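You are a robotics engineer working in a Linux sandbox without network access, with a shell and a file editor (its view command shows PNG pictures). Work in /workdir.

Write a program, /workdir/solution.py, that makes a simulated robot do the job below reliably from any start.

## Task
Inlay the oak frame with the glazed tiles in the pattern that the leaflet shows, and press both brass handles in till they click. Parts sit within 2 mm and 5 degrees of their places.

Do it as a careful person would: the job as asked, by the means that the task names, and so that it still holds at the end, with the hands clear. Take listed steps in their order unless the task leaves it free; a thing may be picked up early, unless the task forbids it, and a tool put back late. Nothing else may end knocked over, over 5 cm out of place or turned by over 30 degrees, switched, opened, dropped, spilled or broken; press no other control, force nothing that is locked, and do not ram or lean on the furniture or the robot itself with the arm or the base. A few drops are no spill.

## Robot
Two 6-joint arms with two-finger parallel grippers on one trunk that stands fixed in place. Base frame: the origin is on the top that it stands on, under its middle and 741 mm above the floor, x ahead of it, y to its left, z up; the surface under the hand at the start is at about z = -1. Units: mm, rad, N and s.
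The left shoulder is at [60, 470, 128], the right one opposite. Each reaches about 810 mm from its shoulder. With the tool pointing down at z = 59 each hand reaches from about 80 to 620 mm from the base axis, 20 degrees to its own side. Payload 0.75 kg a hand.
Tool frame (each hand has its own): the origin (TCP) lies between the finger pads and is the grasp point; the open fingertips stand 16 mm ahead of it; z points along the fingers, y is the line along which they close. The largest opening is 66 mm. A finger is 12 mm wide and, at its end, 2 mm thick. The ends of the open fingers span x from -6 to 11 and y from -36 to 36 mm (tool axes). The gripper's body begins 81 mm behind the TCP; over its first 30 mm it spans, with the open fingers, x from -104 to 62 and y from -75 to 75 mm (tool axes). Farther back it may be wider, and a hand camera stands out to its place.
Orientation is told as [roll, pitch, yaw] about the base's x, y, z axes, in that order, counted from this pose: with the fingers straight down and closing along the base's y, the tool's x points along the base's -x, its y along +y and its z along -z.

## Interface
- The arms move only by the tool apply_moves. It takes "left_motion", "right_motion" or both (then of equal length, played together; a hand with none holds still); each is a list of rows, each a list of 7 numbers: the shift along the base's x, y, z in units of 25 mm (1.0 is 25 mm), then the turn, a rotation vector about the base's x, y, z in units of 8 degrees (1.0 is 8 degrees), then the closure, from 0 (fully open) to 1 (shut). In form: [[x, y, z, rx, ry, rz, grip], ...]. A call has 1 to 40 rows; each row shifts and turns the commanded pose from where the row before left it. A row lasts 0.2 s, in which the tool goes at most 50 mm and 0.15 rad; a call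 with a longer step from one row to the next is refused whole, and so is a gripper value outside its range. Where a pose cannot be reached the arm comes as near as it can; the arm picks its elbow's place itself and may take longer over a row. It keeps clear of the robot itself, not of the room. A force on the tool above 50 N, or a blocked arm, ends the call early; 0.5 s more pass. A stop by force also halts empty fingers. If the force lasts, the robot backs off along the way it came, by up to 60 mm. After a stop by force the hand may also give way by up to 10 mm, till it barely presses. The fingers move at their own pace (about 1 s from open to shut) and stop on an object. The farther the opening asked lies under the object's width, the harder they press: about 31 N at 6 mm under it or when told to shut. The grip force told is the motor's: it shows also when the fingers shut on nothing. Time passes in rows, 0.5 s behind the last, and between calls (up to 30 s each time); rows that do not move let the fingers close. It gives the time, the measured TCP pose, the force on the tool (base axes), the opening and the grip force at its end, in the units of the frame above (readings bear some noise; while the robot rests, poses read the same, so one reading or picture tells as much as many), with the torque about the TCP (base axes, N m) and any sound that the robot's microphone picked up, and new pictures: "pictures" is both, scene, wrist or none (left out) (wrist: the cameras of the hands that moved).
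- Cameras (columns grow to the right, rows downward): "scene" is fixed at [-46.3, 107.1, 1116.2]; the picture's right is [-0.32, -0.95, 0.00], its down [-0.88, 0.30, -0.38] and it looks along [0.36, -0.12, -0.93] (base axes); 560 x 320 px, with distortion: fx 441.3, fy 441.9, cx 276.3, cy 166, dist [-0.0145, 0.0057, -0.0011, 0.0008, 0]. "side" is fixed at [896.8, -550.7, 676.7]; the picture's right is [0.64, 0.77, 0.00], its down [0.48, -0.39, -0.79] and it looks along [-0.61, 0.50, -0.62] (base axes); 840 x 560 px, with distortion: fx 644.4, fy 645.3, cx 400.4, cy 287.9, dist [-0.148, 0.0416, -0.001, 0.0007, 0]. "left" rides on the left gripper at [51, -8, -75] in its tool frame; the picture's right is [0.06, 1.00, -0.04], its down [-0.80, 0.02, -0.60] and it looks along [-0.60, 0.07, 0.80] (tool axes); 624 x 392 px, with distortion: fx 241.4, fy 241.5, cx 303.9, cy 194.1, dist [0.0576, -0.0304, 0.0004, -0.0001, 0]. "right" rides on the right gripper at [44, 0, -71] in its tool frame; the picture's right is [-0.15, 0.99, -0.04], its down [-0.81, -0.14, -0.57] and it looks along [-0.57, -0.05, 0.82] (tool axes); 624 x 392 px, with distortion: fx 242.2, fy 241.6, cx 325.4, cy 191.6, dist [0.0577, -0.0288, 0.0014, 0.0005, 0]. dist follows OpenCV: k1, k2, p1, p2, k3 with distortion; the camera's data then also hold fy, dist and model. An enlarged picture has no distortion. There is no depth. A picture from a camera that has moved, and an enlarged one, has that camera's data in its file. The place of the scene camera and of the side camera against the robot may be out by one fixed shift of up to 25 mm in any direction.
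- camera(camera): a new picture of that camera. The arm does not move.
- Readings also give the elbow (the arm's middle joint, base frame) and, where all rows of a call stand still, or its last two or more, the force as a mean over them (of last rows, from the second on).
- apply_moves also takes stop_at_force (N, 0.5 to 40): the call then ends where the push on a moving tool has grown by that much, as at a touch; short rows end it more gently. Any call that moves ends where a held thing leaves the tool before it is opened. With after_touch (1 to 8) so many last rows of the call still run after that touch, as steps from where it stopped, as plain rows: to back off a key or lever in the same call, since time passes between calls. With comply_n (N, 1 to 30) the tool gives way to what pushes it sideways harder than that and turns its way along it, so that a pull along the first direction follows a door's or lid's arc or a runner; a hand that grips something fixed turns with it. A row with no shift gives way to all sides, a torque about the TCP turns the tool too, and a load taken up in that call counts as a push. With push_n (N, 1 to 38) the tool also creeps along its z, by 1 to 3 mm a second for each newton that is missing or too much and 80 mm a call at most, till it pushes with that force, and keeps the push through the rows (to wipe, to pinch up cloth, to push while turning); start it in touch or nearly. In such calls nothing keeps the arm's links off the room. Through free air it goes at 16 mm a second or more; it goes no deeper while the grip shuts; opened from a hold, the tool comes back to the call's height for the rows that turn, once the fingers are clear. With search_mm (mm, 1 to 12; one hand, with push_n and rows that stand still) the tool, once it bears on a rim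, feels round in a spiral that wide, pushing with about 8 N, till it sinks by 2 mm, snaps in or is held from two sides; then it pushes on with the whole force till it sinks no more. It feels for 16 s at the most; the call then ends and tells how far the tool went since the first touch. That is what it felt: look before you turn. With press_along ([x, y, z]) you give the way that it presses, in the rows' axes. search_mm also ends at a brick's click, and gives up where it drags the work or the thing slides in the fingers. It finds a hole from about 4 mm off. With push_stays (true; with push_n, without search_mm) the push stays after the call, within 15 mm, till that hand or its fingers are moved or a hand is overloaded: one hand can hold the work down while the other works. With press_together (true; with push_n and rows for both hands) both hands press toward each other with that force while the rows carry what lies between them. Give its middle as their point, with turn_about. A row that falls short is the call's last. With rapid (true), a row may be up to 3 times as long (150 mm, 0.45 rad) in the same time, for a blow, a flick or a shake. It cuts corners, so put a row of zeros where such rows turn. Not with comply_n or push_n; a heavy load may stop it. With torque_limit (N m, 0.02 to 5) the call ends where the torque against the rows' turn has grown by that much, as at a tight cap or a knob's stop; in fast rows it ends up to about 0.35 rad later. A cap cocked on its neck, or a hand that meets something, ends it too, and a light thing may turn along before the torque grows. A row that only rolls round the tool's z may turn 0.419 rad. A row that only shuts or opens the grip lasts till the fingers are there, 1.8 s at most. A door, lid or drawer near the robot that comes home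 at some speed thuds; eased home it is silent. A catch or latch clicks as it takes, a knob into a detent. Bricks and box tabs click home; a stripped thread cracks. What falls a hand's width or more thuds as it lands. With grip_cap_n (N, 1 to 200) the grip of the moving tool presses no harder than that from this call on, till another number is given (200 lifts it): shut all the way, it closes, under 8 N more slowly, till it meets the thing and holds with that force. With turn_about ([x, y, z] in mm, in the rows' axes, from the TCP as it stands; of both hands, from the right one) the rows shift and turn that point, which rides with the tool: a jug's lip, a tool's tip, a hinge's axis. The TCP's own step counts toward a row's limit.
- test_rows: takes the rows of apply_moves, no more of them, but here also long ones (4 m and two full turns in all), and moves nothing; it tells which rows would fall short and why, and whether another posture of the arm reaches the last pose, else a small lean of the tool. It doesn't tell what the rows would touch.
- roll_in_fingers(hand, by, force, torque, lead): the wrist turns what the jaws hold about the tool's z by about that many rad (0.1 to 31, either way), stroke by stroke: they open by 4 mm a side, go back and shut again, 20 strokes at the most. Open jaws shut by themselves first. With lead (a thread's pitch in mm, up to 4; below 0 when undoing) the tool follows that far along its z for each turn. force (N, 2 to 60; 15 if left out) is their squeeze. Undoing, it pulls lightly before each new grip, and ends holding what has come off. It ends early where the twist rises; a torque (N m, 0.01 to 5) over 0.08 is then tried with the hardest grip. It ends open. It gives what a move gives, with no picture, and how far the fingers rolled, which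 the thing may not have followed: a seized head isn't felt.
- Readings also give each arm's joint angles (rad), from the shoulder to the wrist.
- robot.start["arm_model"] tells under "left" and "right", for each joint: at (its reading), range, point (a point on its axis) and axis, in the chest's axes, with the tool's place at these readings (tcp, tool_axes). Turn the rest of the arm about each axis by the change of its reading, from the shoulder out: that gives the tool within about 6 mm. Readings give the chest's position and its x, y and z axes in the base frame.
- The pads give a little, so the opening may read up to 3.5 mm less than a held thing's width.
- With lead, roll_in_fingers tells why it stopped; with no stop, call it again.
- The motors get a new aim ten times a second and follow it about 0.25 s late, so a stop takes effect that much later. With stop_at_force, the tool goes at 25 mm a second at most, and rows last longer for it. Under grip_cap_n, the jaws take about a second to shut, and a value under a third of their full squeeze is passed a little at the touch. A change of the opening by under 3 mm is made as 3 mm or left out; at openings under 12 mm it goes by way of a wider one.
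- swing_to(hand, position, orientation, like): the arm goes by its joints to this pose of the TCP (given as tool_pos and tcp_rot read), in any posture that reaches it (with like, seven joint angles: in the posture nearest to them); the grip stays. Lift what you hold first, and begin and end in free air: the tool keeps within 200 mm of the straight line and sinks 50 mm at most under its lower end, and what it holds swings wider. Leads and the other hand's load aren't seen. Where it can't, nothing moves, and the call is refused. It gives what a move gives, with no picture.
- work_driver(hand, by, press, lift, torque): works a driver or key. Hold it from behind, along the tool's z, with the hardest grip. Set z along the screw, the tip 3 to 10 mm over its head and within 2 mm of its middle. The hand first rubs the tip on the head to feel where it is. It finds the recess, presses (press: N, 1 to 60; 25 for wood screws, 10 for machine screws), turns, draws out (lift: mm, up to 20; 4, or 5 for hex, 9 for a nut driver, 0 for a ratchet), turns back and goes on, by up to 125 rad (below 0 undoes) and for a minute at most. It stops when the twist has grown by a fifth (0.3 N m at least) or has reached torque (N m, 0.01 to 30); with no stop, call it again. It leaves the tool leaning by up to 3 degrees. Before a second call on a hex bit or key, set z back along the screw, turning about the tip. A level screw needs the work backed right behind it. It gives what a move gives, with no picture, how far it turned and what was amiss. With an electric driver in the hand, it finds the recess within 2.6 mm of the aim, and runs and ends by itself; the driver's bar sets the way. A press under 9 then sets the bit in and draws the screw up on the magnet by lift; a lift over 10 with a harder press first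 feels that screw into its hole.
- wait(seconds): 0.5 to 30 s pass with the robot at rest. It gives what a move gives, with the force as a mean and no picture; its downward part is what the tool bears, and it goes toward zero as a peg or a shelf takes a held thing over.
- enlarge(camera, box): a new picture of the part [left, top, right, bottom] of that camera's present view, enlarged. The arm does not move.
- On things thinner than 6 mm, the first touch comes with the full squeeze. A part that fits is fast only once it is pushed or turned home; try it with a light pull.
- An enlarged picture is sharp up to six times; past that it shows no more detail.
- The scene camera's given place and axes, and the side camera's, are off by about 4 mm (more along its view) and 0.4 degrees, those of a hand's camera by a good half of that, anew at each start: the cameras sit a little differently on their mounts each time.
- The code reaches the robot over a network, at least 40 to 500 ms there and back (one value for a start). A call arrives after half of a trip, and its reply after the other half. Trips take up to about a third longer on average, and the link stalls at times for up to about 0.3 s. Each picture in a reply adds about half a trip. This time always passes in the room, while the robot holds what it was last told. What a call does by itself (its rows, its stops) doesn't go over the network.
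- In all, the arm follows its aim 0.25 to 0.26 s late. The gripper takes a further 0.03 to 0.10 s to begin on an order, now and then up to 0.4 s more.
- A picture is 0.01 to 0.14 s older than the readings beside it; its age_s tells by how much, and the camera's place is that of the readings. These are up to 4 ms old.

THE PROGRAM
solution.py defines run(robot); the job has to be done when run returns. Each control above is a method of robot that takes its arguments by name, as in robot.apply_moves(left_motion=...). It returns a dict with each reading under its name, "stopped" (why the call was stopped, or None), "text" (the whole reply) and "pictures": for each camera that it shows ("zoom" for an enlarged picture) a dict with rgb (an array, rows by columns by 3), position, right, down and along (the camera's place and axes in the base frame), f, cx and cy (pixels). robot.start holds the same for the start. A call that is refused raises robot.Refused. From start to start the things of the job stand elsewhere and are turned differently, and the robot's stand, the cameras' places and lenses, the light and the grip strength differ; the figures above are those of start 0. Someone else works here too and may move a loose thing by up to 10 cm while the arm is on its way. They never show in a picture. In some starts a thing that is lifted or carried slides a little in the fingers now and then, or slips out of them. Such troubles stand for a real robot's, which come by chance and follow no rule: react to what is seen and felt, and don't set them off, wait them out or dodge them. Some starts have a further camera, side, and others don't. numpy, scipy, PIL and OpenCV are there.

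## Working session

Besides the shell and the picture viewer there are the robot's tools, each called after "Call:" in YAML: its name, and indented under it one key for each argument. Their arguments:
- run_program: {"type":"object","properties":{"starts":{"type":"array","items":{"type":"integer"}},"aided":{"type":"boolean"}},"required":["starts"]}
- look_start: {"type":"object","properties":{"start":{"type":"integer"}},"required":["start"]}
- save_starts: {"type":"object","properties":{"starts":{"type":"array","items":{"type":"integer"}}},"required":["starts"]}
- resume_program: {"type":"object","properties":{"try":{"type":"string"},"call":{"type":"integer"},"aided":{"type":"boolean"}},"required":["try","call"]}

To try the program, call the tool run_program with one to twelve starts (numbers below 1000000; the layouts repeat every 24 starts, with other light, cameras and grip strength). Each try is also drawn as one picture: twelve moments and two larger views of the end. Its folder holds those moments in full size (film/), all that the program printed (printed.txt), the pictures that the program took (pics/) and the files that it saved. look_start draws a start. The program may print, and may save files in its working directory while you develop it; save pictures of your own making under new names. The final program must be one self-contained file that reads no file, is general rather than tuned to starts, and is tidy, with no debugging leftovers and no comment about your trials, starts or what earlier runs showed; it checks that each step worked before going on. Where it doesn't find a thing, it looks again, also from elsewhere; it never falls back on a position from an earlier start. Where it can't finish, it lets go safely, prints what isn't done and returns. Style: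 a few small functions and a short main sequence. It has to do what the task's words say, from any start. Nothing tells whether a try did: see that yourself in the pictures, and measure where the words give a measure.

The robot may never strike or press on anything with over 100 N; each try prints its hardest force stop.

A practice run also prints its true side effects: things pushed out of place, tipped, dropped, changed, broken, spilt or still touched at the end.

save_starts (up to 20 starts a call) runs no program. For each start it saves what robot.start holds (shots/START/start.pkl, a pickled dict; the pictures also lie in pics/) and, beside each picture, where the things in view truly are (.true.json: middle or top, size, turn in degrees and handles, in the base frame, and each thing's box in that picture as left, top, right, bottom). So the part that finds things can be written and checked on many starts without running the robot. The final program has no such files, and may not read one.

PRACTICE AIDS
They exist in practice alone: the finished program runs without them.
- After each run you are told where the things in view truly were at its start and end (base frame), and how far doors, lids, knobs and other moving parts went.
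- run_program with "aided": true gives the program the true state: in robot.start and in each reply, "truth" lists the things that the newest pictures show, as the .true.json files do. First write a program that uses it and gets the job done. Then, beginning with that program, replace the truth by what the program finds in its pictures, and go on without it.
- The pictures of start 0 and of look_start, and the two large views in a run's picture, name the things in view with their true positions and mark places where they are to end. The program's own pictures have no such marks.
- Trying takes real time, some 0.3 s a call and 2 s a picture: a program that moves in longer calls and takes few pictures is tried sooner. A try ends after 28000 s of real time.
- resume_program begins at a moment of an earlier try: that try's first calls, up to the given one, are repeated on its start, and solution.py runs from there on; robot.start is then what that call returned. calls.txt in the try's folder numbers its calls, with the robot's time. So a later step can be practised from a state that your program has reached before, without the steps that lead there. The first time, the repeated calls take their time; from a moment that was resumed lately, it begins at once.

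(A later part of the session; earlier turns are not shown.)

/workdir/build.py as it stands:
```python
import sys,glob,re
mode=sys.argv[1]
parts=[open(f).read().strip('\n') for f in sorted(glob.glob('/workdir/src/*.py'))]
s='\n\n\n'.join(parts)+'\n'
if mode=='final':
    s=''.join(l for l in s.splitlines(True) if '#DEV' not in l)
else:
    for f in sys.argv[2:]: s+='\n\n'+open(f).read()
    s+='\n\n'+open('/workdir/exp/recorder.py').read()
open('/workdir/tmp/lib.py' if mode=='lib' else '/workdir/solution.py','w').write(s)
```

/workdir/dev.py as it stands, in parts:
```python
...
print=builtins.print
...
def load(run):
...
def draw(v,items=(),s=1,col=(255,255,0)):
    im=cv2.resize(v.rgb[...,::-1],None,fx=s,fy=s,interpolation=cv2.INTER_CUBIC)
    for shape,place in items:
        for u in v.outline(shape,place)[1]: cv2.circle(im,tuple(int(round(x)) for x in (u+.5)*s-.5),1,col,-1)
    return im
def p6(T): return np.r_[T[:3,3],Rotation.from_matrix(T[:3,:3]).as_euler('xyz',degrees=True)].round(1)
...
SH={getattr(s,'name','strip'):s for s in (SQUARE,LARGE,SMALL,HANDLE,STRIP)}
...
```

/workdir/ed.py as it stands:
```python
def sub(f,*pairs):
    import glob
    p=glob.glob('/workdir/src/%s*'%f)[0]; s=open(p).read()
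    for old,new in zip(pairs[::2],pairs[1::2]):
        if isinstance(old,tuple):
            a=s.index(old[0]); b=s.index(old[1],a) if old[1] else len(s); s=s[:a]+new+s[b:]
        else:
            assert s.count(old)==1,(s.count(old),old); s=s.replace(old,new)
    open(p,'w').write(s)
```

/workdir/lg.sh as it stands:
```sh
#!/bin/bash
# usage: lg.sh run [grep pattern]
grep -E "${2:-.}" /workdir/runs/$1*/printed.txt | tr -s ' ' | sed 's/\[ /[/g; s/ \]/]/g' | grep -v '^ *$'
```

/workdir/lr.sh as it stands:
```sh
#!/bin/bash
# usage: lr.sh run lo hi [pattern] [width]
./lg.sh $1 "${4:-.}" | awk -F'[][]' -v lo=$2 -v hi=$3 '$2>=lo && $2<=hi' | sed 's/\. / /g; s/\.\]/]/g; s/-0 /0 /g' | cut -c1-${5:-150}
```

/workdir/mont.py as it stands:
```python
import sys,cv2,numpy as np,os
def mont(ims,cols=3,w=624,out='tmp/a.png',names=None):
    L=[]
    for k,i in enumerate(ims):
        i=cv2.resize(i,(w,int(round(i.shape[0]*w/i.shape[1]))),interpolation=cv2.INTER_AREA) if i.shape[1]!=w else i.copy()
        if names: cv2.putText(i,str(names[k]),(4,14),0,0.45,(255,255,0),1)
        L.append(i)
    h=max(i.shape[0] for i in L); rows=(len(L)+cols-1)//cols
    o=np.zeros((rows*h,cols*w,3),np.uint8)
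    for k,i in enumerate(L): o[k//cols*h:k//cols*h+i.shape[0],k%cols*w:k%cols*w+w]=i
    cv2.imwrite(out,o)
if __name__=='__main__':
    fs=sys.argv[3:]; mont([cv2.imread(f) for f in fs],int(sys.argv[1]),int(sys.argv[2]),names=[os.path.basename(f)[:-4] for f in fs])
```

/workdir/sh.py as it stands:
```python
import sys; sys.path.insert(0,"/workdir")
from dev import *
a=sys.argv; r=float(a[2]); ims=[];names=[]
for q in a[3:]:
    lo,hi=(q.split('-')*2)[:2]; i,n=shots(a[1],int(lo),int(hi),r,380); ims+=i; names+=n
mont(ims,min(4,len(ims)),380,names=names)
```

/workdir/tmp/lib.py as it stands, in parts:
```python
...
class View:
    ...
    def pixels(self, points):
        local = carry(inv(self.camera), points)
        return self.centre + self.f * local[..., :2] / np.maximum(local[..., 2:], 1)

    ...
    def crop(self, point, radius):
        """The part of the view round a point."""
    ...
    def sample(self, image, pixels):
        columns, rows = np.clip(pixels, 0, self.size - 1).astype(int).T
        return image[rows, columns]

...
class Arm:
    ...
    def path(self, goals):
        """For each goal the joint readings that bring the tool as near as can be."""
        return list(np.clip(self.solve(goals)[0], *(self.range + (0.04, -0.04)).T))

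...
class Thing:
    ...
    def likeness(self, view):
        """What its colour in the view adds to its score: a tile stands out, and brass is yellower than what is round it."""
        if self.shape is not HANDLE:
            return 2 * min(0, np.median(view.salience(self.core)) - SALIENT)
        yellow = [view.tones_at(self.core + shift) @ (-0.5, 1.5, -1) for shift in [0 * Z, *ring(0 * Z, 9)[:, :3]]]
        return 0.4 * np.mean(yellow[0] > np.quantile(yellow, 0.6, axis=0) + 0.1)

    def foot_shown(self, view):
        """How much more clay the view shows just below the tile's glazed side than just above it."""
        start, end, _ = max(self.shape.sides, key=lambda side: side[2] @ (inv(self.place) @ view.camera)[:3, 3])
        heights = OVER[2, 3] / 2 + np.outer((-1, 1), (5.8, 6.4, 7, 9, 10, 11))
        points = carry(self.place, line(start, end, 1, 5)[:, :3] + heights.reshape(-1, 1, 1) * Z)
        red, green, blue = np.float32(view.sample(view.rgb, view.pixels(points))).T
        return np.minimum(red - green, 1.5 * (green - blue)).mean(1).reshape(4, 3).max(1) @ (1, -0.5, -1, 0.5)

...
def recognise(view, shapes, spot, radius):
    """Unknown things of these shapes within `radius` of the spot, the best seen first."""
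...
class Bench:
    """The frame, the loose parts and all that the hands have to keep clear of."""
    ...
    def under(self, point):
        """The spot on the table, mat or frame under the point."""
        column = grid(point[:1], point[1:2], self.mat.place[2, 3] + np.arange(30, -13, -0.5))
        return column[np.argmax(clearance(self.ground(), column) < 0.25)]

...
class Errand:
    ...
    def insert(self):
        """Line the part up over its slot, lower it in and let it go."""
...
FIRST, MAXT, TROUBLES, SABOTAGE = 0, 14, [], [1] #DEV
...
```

View /workdir/tmp/a.png

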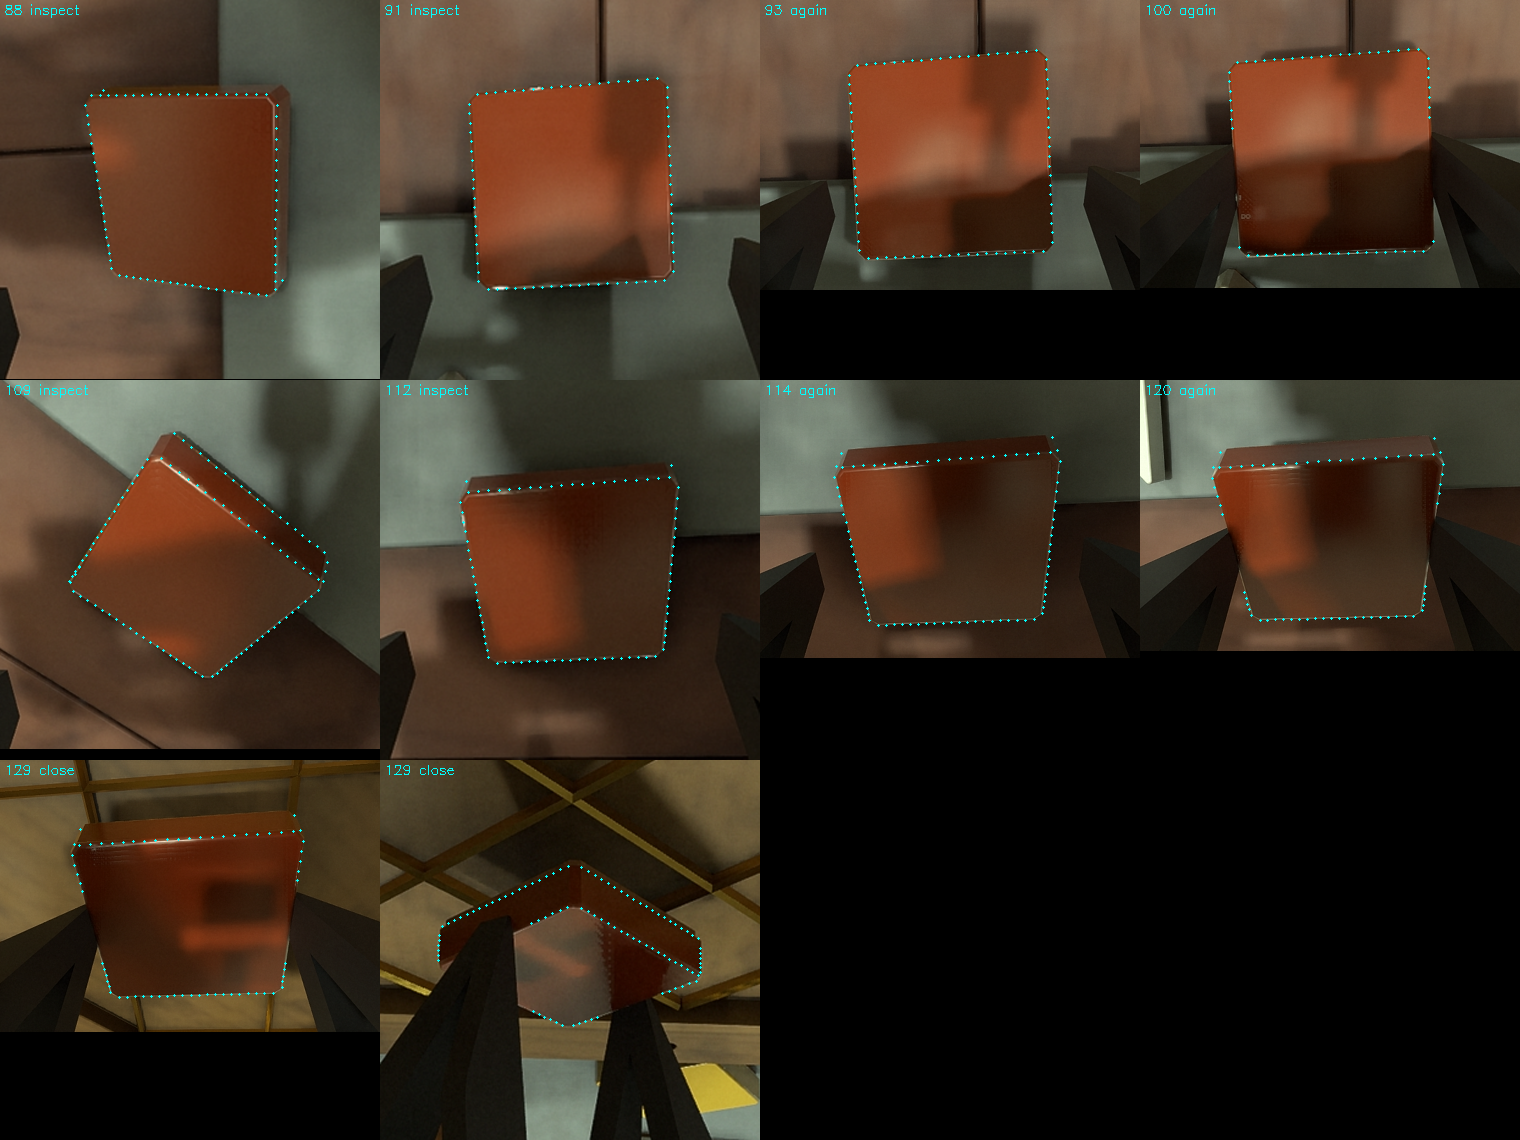

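```bash
cd /workdir && ./lr.sh 022_start110 216 245 'inspect' 150; ./lr.sh 022_start116 870 930 'inspect|plan' 150; ./lr.sh 022_start108 1050 1400 'NEXT|inspect|foot|plan|TROUBLE|gripped' 125; for r in 110 116; do ./lg.sh 022_start$r inspect | sed 's/.*inspect \(.\).*\[/\1[/' | tr '\n' ' ' | cut -c1-900; echo; done
```

```text
[219] inspect r 0.96 [275.6 -207.3 5.6 0 0 -44.7] [0.3 0.3 -2.7 -2.6 3 -0] [0.35 0.63]
[879] inspect l 0.9 [428.8 518.1 1.6 -91.3 -46 -175] [0.5 0 -1.8 0 0 0] [0.85 0.46]
[879] plan 2 left cost 14.5 pick [435.1 511.8 20 0.9 1 4] [0 0 0] put [258.1 258.6 28.9 -42 0 135]
[882] inspect l 0.97 [429.3 518.1 1.7 -92.5 -45.9 -174.2] [0.2 0.1 -0.6 0 0 0] [0.9 0.38]
[906] inspect l 0.98 [267.4 267.8 4.6 0 0 -90.6] [-0.5 -0.4 -2.6 0.7 -0.8 0] [0.47 0.53]
[906] plan 0 left cost 2.8 pick [267.3 264.5 27.4 0 0 -90.6] [0 0 0] put [372.9 142.5 36.4 0 0 -46.6]
[909] inspect l 0.98 [267.1 265.9 4.6 0 0 -90.1] [0.4 -1.6 -3.2 -2.6 -3.7 0] [0.46 0.53]
[909] plan 0 left cost 2.0 pick [267.1 262.6 27.4 0 0 -90.1] [0 0 0] put [372.9 142.5 36.4 0 0 -46.6]
[1102] TROUBLE the small triangle could not be lined up ['insert', 'align']
[1134] NEXT red small triangle [318.7 515 2.6 -84.2 43.3 -178.2] [0.9 0.47]
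[1137] foot 31.605557441711426
[1137] inspect l 0.77 [318 502.9 2.7 -93.5 -44.3 -1.3] [-1.5 -1.9 9.6 0 0 0] [0.96 0.44]
[1137] plan 2 left cost 14.6 pick [319.7 510.1 21 -2.5 0.7 -3.8] [0 0 0] put [250.4 253.7 30 42 0 -45]
[1140] foot 26.177777767181396
[1140] inspect l 0.78 [316.6 504.2 17.3 -87 -57.1 -5.1] [0 0 0 0 0 0] [1.04 0.46]
[1140] plan 2 left cost 14.4 pick [316.3 510.1 35.7 1.7 -4.1 -2.7] [0 0 0] put [252.3 252.4 29.5 42.3 5.9 -39.6]
[1146] gripped [0.21 -0.33 -0.16] 11.7 13.0 [0.9 -0.2 1]
[1161] NEXT red small triangle [255.1 259.8 11.8 -38.1 -31.7 -78.8] [1.04 0.46]
[1164] inspect l 0.98 [265.1 272.1 5.7 0 0 -66.4] [1.1 -0.5 -4 -1.3 -0.1 -0] [0.77 0.25]
[1164] plan 0 left cost 2.1 pick [266.4 269 28.5 0 0 -66.4] [0 0 0] put [364.1 145.4 37.5 0 0 -44.9]
[1167] inspect l 0.98 [265.2 271.7 5.7 0 0 -66.4] [1.7 -2.8 -11 -0.7 0.4 -0] [1.05 0.5]
[1174] gripped [-0.04 -0.46 0.29] 20.3 21.4 [1.1 -1.7 -0.4]
[1197] NEXT red small triangle [259.4 -171.5 6.2 0 0 -31.1] [0.41 0.54]
[1202] inspect r 0.98 [260.8 -170.6 18.7 -180 0 148.2] [0 2.1 -21.9 93.7 151.2 -3.2] [0.49 0.55]
[1202] plan 3 right cost 32.1 pick [270.3 -176.5 22.5 0 32 -31.8] [0 0 0] put [246.1 -173.1 39.5 0 -58 0]
[1205] inspect r 0.98 [260.5 -171.9 18.7 -180 0 148.6] [0.3 0.1 -1.6 0.1 4.8 0] [0.5 0.55]
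[1205] plan 3 right cost 31.3 pick [270.2 -177.8 22.5 0 32 -31.4] [0 0 0] put [246.1 -173.1 39.5 0 -58 0]
[1211] gripped [0.01 0.45 0.15] 20.3 21.4 [-1.9 -2.3 0]
[1219] NEXT red small triangle [249.9 -173.1 28.2 0 90 0] [0 0]
[1222] TROUBLE a small triangle is not where it was seen ['look_over', 'inspect']
[1245] NEXT red small triangle [304.8 683.8 2.7 -85.9 44.7 92.6] [0.09 0.3]
[1248] TROUBLE a small triangle is not where it was seen ['look_over', 'inspect']
[1270] NEXT red small triangle [246 -175.2 23.4 -100.6 65.4 -100.5] [0.9 0.35]
[1273] foot -67.88889026641846
[1273] inspect r 0.97 [247.2 -172.2 18.1 -92.5 54.2 -96.5] [14.9 -1.8 1.3 -8.8 -145.9 105.1] [0.87 0.35]
[1273] plan 2 right cost 16.1 pick [254.2 -172.5 36.2 1.5 -1.3 85.5] [0 0 0] put [260 -187.6 29.5 -42.3 5.9 -140.4]
[1283] gripped [1.19 0.35 0.48] 11.7 13.0 [0.8 1.4 -1]
[1299] NEXT red small triangle [257.2 -180.2 11.8 -38.1 31.7 78.8] [0.86 0.36]
[1302] inspect r 0.96 [250.3 -177.1 5.7 0 0 79.5] [-0.6 -0.1 1.9 -0.5 1.6 0] [1.04 0.5]
[1302] plan 0 right cost 9.6 pick [249.7 -180.5 28.5 0 -24 79.5] [0 0 0] put [227.7 145.1 37.4 0 -24 45.1]
[1305] inspect r 0.99 [251.4 -177.4 5.7 0 0 79.5] [0.2 1 -1.1 0 -0.1 0] [0.71 0.31]
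[1305] plan 0 right cost 8.9 pick [250.8 -180.8 28.4 0 -24 79.5] [0 0 0] put [227.7 145.1 37.4 0 -24 45.1]
[1310] gripped [-0.31 -0.33 -0.33] 20.3 21.4 [-2.8 -2.3 0.7]
[1384] NEXT brass handle [421.4 111.4 24.6 109.8 11.5 -84.8] [0.23 0.91]
[1387] inspect l 0.94 [422 112.5 12.4 95 0 -85] [0.6 -0.2 -1.8 -0.3 -0.3 -0] [0.24 1.03]
[1387] plan 1 left cost 42.5 pick [412.5 146.8 20.3 0 3 5] [0 0 -1.75] put [353.8 232.4 20.3 0 3 -135]
[1390] inspect l 0.91 [422.7 111.9 12.4 95 0 -85] [0.6 -0.3 -1.7 -0.7 0.4 0] [0.27 1.08]
[1395] gripped [-0.49 -0.04 -0.31] 7.8 8.7 [1.9 -0.4 2.2]
r[0.62 0.5] r[0.62 0.46] r[0.62 0.49] r[0.63 0.49] r[-0.55 0.11] r[0.76 0.64] [157] TROUBLE a square is not where it was seen ['approach', 'inspect'] l[0.13 1.11] l[-0.5 0.1] r[0.21 1.5] l[-0.54 0.09] r[0.77 0.68] r[0.35 0.63] l[0.13 0.89] r[0.18 1.43] r[0.21 1.52] l[-0.52 0.09] l[-0.54 0.09] r[-0.52 0.1] r[-0.53 0.11] l[-0.53 0.09] l[-0.48 0.1] l[-0.35 0.11] l[-0.49 0.1] l[-0.36 0.11] r[-0.02 0.23] r[-0.01 0.25] l[-0.06 0.18] l[-0.03 0.24] r[-0.03 0.19] r[0. 0.28] r[-0.03 0.2] r[-0.04 0.17] l[0.18 1.73] l[0.18 1.08] l[0.13 1.71] l[0.13 1.88] l[0.44 0.29] l[0.72 0.71] l[0.67 0.62] l[0.7 0.69] l[0.66 0.64] l[0.71 0.58] l[0.3 0.21] [1073] TROUBLE a small triangle is not where it was seen ['look_over', 'inspect'] r[0.63 0.62] r[0.76 0.7] r[0.72 0.6] r[0.74 0.64] l[0.49 0.34] l[0.77 0.64] r[0.76 0.69] r[0.72 0.59] r[0.75 0.67] r[0.71 0.6] r[0.72 0.62] l[0.15 1.03] l[0.14 0.96] l[0.18 1.01] l

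r[0.89 0.32] r[0.93 0.36] l[0.84 0.25] l[0.26 1.18] r[0.37 1.62] r[-0.63 0.23] r[-0.56 0.24] r[-0.59 0.28] l[-0.52 0.24] l[-0.44 0.2] l[-0.49 0.22] l[-0.02 0.21] l[0.01 0.28] l[0.01 0.27] l[0.02 0.27] l[0.02 0.26] r[0.02 0.22] r[0.03 0.23] r[0.36 1.76] r[0.37 1.63] r[0.36 1.48] r[0.31 1.91] l[0.34 1.34] r[0.9 0.27] r[0.96 0.34] r[0.82 0.25] l[0.97 0.37] l[0.7 0.2] l[0.85 0.46] l[0.9 0.38] l[0.47 0.53] l[0.46 0.53] l[0.23 1.24] l[0.2 1.23] l[0.24 1.33] l[0.22 1.26] l[0.25 1.24] l[0.21 1.09] l[0.22 1.08] l[0.28 1.17] r[0.24 1.14] l[0.43 0.17] [1308] TROUBLE a square is not where it was seen ['look_over', 'inspect'] l[-0.68 0.24] l[0.01 0.23] 
```

```bash
cd /workdir && python3 - <<'EOF'
from ed import sub
sub('50',"; wrong = self.foot_shown(view) > 0 if SABOTAGE else wrong #DEV"," #DEV",'0.33 < red < 0.65 and -0.12 < yellow - red < 0.25','0.3 < red < 0.57 and -0.04 < yellow - red < 0.33')
sub('80','''            SABOTAGE[:] = [] #DEV
''','','FIRST, MAXT, TROUBLES, SABOTAGE = 0, 14, [], [1] #DEV','FIRST, MAXT, TROUBLES = 0, 16, [] #DEV')
EOF
./lr.sh 022_start102 60 720 'NEXT|missing|TROUBLE|gripped' 100 | awk '!/gripped/ || /\[7/' | uniq -f1 | head -40; ./lr.sh 022_start102 1600 1900 'CHECK|SEAT|inspect|track' 110 | awk '!/CHECK/ || /teal/'|tail -14; python3 sh.py 022_start102 55 541 619 695-710 1730-1738
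```

```text
[85] missing ['square']
[137] NEXT red square [428.9 294.9 10.9 0 0 50.2] [0.75 0.22]
[181] NEXT red square [461.3 -310.4 10.9 0 0 14.5] [0.31 0.09]
[222] NEXT yellow square [321.5 384 10.8 0 0 0.7] [0.22 1.7]
[240] TROUBLE the left arm was stopped: stopped in row 7 (left hand): the held thing left the tool; 
[264] missing ['square']
[316] NEXT yellow square [317.6 324.8 10.9 0 0 8] [0.21 1.59]
[369] NEXT yellow square [359 -194.3 10.9 0 0 27.5] [0 0.37]
[408] NEXT teal square [222.1 294.6 10.8 0 0 56.2] [-0.65 0.13]
[449] NEXT teal square [280.4 228.4 11.2 0 0 80.3] [-0.61 0.13]
[494] NEXT teal square [479.8 -231.2 10.7 0 0 -1.5] [-0.1 -0.05]
[536] NEXT teal square [323.7 330.3 28.9 5.6 3.5 98] [0.25 1.43]
[541] TROUBLE a square is not where it was seen ['look_over', 'inspect']
[564] missing ['square']
[616] NEXT teal square [264.1 -88.1 10.5 -10.2 -3.1 -0.7] [0.37 0.52]
[619] TROUBLE a square is not where it was seen ['look_over', 'inspect']
[642] missing ['square']
[694] NEXT teal square [365.6 84.7 32.5 0 0 45.6] [-0.46 0.13]
[708] gripped [-0.44 0.11 -0.27] 41.2 50.0 [3.5 -3.5 0.1]
[710] Trying again: the square was not gripped well
[710] TROUBLE the square was not gripped well ['pick']
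[1690] CHECK teal square at [-76 38] 0.48 [1.2 2.9] [0.3 0.9 2.7 0.2 -0.2 -0.4]
[1690] CHECK teal square at [76 -38] 0.94 [0.8 0.3] [-0.1 -0.8 0.2 0.1 -0.1 -0.1]
[1690] CHECK teal square at [76 38] 0.94 [0.9 0.3] [0.8 -0.3 0.3 0.1 0 -0]
[1695] inspect r 0.98 [211.8 -297.7 9.4 -17.7 -7.5 69.8] [0 0.5 -1.7 0 0 0] [-0.63 0.17]
[1698] inspect r 0.99 [211.7 -296.5 9.7 -18.6 -7.2 70.1] [0 0.1 -0.8 0 0 0] [-0.66 0.16]
[1700] track 0.96 0.96 [-0.2 0.2 -0.8 0.2 1.3 0.2]
[1706] track 0.93 0.96 [-0.1 0.2 -0.8 0.4 0.2 -0.1]
[1715] track 0.35 0.96 [0.2 0.7 -3.3 1 -0.7 0.2]
[1721] track 0.99 0.98 [0.1 -0.1 -0.1 0 0 -0.1]
[1727] track 0.91 0.91 [0 0 0 0.1 0 0]
[1738] track 0.0 0.0 [0 0 0 0 0 0]
[1738] TROUBLE the square was lost from sight ['seat', 'track']
[1816] TROUBLE a square is not where it was seen ['look_over', 'inspect']
[1894] TROUBLE a square is not where it was seen ['look_over', 'inspect']
```

View /workdir/tmp/a.png

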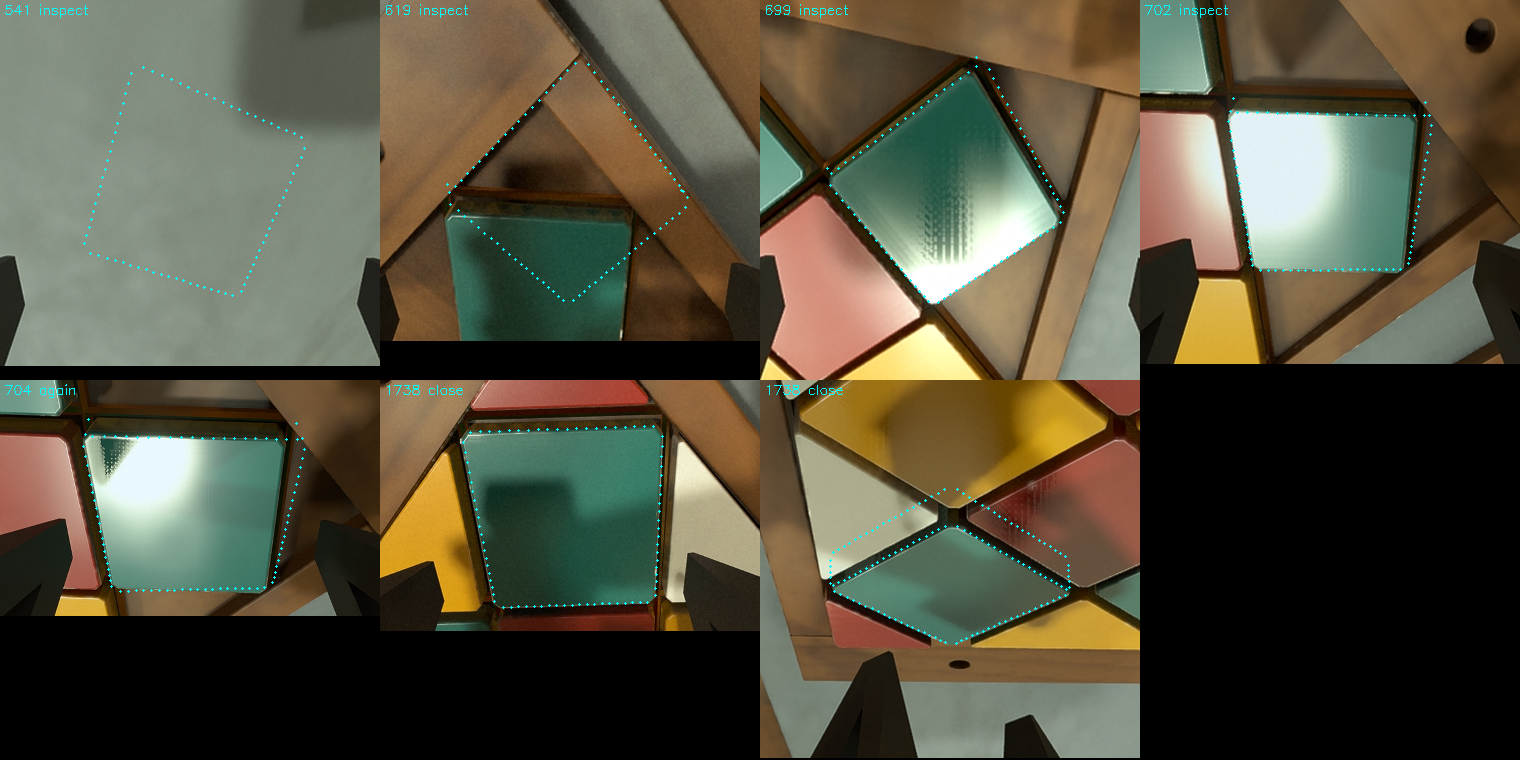

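```bash
cd /workdir && ./lr.sh 022_start102 711 870 'NEXT|inspect|SEAT|TROUBLE|slid' 130 | head -14; ./lr.sh 022_start102 1150 1440 'NEXT|inspect|TROUBLE|gripped|again ' 130 | head -24; cat > exp/t_where.py <<'EOF'
import sys; sys.path.insert(0,"/workdir")
from dev import *
import dev
run,x,y,sh=sys.argv[1].split(':'); sh=[s for n,s in SH.items() if n.startswith(sh)][0]; c0=int((sys.argv+[0])[2])
st,rec,K,view=load(run); S=[k for k in K if k['tag'] in('scan','hscan')]; b=Bench(K[0]['frame'],view(S[0])); ims=[];names=[]
spot=b.under(np.array([float(x),float(y),0]))
for k in [k for k in S if k['call']>=c0][:7]:
    v=view(k)
    if not v.sample(v.clear,v.pixels(spot[None]))[0]: continue
    T=recognise(v.crop(spot,110),[sh],spot,40); print(k['call'],[(round(float(t.score),2),round(float(t.likeness(v)),2),p6(t.place).round().astype(int).tolist()) for t in T[:2]])
    c=v.crop(spot,60); ims.append(draw(c,[(sh,t.place) for t in T[:1]],300/c.size[0])); names.append(str(k['call']))
mont(ims,len(ims),300,names=names)
EOF
python3 exp/t_where.py 022_start102:210:-295:sq
```

```text
[785] NEXT teal square [271.7 -88.1 34.5 0 0 0.3] [-0.52 0.17]
[788] inspect r 0.7 [286.8 -74.6 24.6 -1.9 -8.6 44.8] [0 0 0 0 0 0] [-0.63 0.17]
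[839] SEAT teal square at [-76 -38] 5.04 5.18 [2.9 3.8 2.7 3.8 -4 0.4] F0.93 [-0.2 -0.2 -0.2]|F0.98 [-1.7 1.1 -0.3]
[845] slide [-2.51 -3.11 0] [363.3 -67 51.3 0.1 0.2 59.9] [-2.2 -2.4 4.5]
[846] slid [-3.1 -4 -2.3 -0.1 0.1 -0] [5.7 6.9 -0.2]
[853] SEAT teal square at [-76 -38] 0.49 0.25 [-0.3 -0.3 -0.1 -0.2 0.3 -0.2] F0.96 [-0.1 -0.5 -0.4]|F1.00 [-1.1 0.6 -0.1]
[853] NEXT white large triangle [200.8 -287.4 12.1 -86.7 -40.1 67.9] [-0.6 0.12]
[858] TROUBLE a large triangle is not where it was seen ['look_over', 'inspect']
[1154] inspect r 0.83 [184.7 -179.2 10 88.9 1.8 118.2] [12.9 7.9 -2.8 5.7 -3.4 -179.9] [0.97 0.47]
[1156] again [-0.5 0 0 0 0 0.5]
[1162] gripped [-0.45 -0.14 0.42] 12.0 13.0 [-0.6 -1 0]
[1164] again [-1.4 2 0.9 -1.3 -0.3 0.1]
[1171] NEXT red small triangle [282.7 -212.3 18.5 48 0 45] [0.97 0.47]
[1174] inspect r 0.93 [295.2 -224.9 23.7 89.3 -6.1 -137.7] [0.7 0 -1.7 0 0 0] [0.91 0.4]
[1177] inspect r 0.97 [295.8 -224.7 24.5 90.2 -8.3 -136.6] [0.3 0.1 -1.3 0 0 0] [1.02 0.41]
[1179] again [-0.2 0.4 0 0 0 0.3]
[1182] gripped [0.08 0.28 -0.23] 11.8 13.0 [-0.9 -1.5 2.2]
[1184] again [0 0.3 -0.1 0 0 0.2]
[1191] NEXT red small triangle [292.6 -222.1 18.5 48 0 -135] [1.02 0.42]
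[1194] inspect r 0.88 [276.4 -222.1 19.7 -81.4 39.8 49.5] [1 1.6 -7.5 0 0 0] [0.97 0.51]
[1196] again [3.5 -0.9 -5.1 2.7 -15.8 0.4]
[1203] gripped [0.55 -0.01 0.33] 5.0 13.0 [2.2 1.6 -2.6]
[1205] Trying again: the small triangle was not gripped well
[1205] TROUBLE the small triangle was not gripped well ['pick']
[1228] NEXT red small triangle [459.3 -135.9 10.7 0 0 -100.9] [-0.11 -0.04]
[1231] inspect r 0.98 [458.4 -137.2 10.7 0 0 -100.6] [0.1 0.3 0 2.3 -1 -0] [0.88 0.27]
[1234] inspect r 0.98 [458.4 -137.4 10.6 0 0 -101.3] [-1.2 -1.5 2.2 -6 8.1 0] [0.94 0.29]
[1236] again [0 -0.3 0 0 0 -0.3]
[1240] gripped [-0.68 0.14 0.12] 20.2 21.4 [-2.6 -1.4 2.4]
[1242] again [-0.1 0 -0.1 0 0 -0.1]
[1265] NEXT red small triangle [480 170.9 10.8 0 0 124.6] [0.6 0.15]
[1270] inspect l 0.98 [480.5 171.8 10.7 0 0 124.8] [-0.1 0.4 1.1 0.8 0.5 -0] [0.98 0.44]
85 [(0.7, 0.0, [211, -302, -1, -18, -5, 69])]
119 [(0.72, 0.0, [211, -298, 8, 14, 7, -111])]
137 [(0.88, 0.0, [212, -297, 8, 18, 7, -111]), (0.88, 0.0, [212, -297, 8, 18, 7, -111])]
```

View /workdir/tmp/a.png

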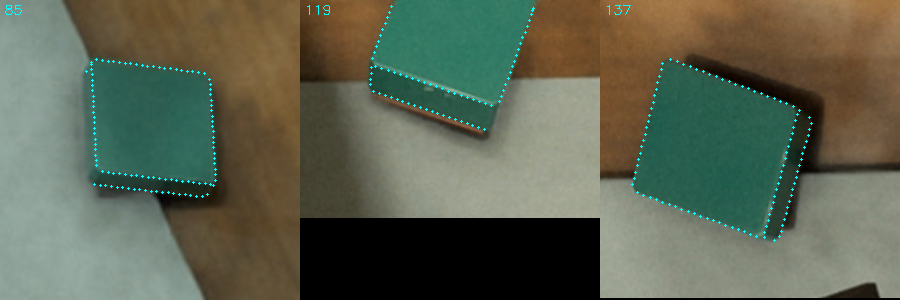

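```bash
cd /workdir && ./lr.sh 022_start110 925 1330 'NEXT|inspect|TROUBLE|gripped|again |foot' 120 | head -48; python3 sh.py 022_start110 40 925-951 1100-1130 1300-1324
```

```text
[932] foot 2.596773147583008
[932] inspect l 0.83 [185.1 -25.7 25.8 94.2 -22.2 77.9] [0 0 0 0 0 0] [0.72 0.71]
[935] foot 13.040323734283447
[935] inspect l 0.96 [196.9 -29.7 8.1 89.6 10.1 -97.9] [-0.2 -0.4 -5.2 0 0 0] [0.67 0.62]
[938] foot 2.008064031600952
[938] inspect l 0.9 [198.3 -27.8 23.6 89.3 21.1 -97.7] [0 0 0 0 0 0] [0.7 0.69]
[941] foot -4.645161151885986
[941] inspect l 0.9 [197.8 -32.4 26.3 88.6 29 -98.6] [0 0 0 0 0 0] [0.66 0.64]
[943] again [0.5 0.1 0.2 0 0 -0.1]
[949] gripped [0.19 -0.4 0.22] 4.4 13.0 [0 -0.4 -0.7]
[951] Trying again: the small triangle was not gripped well
[951] TROUBLE the small triangle was not gripped well ['pick']
[1017] NEXT red small triangle [430.8 166.2 5.6 0 0 116.7] [0.7 0.6]
[1020] inspect l 0.98 [431.7 166 5.6 0 0 116.2] [0.3 0.4 -2 -0.3 0.6 -0] [0.71 0.58]
[1023] inspect l 0.98 [431.8 165.5 5.6 0 0 116.2] [0.3 -0.6 -1.5 -1.3 -1.1 0] [0.3 0.21]
[1025] again [0.5 -0.6 0 0 0 -0.2]
[1032] gripped [0.39 -0.09 0.66] 20.5 21.4 [4.3 -2.9 0]
[1034] again [0.3 -0.4 0.1 0 0 -0.1]
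[1068] NEXT red small triangle [199.1 -14.5 3.6 -93.1 -37.9 84.9] [0.47 0.34]
[1073] TROUBLE a small triangle is not where it was seen ['look_over', 'inspect']
[1096] NEXT red small triangle [197.1 -27.9 8 92.7 -7.1 -97.7] [0.71 0.58]
[1099] foot -13.701611518859863
[1099] inspect r 0.92 [197 -27.8 7.3 88.3 -7.9 -98.5] [-14.8 2.1 1 -9 -23.6 -178.2] [0.63 0.62]
[1102] foot 29.225807189941406
[1102] inspect r 0.97 [198.1 -26.8 7.1 90.1 -7.5 -97.7] [-0.3 -1 2.7 0 0 0] [0.76 0.7]
[1104] again [1.1 0.6 -1.7 -0.2 -1.7 0.2]
[1111] gripped [0.4 -0.34 0.19] 12.2 13.0 [0 -2.6 -0.2]
[1113] again [0 0.4 -0.1 0 0 0]
[1120] NEXT red small triangle [277.3 -208 13.5 48 0 -135] [0.77 0.7]
[1123] foot 20.722222447395325
[1123] inspect r 0.97 [261.5 -208.8 14.1 -82.4 44 51.2] [0.1 0.1 -0.3 0 0 0] [0.72 0.6]
[1125] again [3.2 -1.5 -4.8 2 -16.8 -0.9]
[1128] gripped [0.21 0.17 -0.82] 3.9 13.0 [0.9 1.2 2.3]
[1130] Trying again: the small triangle was not gripped well
[1130] TROUBLE the small triangle was not gripped well ['pick']
[1195] NEXT red small triangle [465.2 -168.7 5.6 0 0 -68] [0.58 0.39]
[1200] inspect r 0.98 [463.5 -169.2 5.6 0 0 -65.9] [-0.1 -0.2 0.8 0.4 0.8 -0] [0.74 0.64]
[1202] again [1.8 -1.1 0.1 0 0 0.2]
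[1208] gripped [-0.01 -0.56 -1.07] 20.5 21.4 [2.3 2.6 5.7]
[1210] again [-1.2 0.1 -0.8 0 0 0.3]
[1244] NEXT red small triangle [477.2 377.2 5.7 0 0 75.3] [0.66 0.53]
[1249] inspect l 0.98 [478.8 374.7 5.6 0 0 76] [-0.7 0.8 2.7 0.9 3.1 0] [0.49 0.34]
[1252] inspect l 0.98 [479.9 375.6 5.6 0 0 75.7] [-0.3 -0.3 1.5 1.4 1.7 -0] [0.77 0.64]
[1254] again [0 0.2 -0.2 0 0 0]
[1258] gripped [-0.21 -0.37 0.81] 20.5 21.4 [4.8 -0.9 2.5]
[1260] again [0 -0.3 -0.1 0 0 0]
[1286] NEXT red small triangle [272.3 -200.5 16.9 91.8 0.4 -138.6] [0.46 0.35]
[1291] foot 22.044445991516113
```

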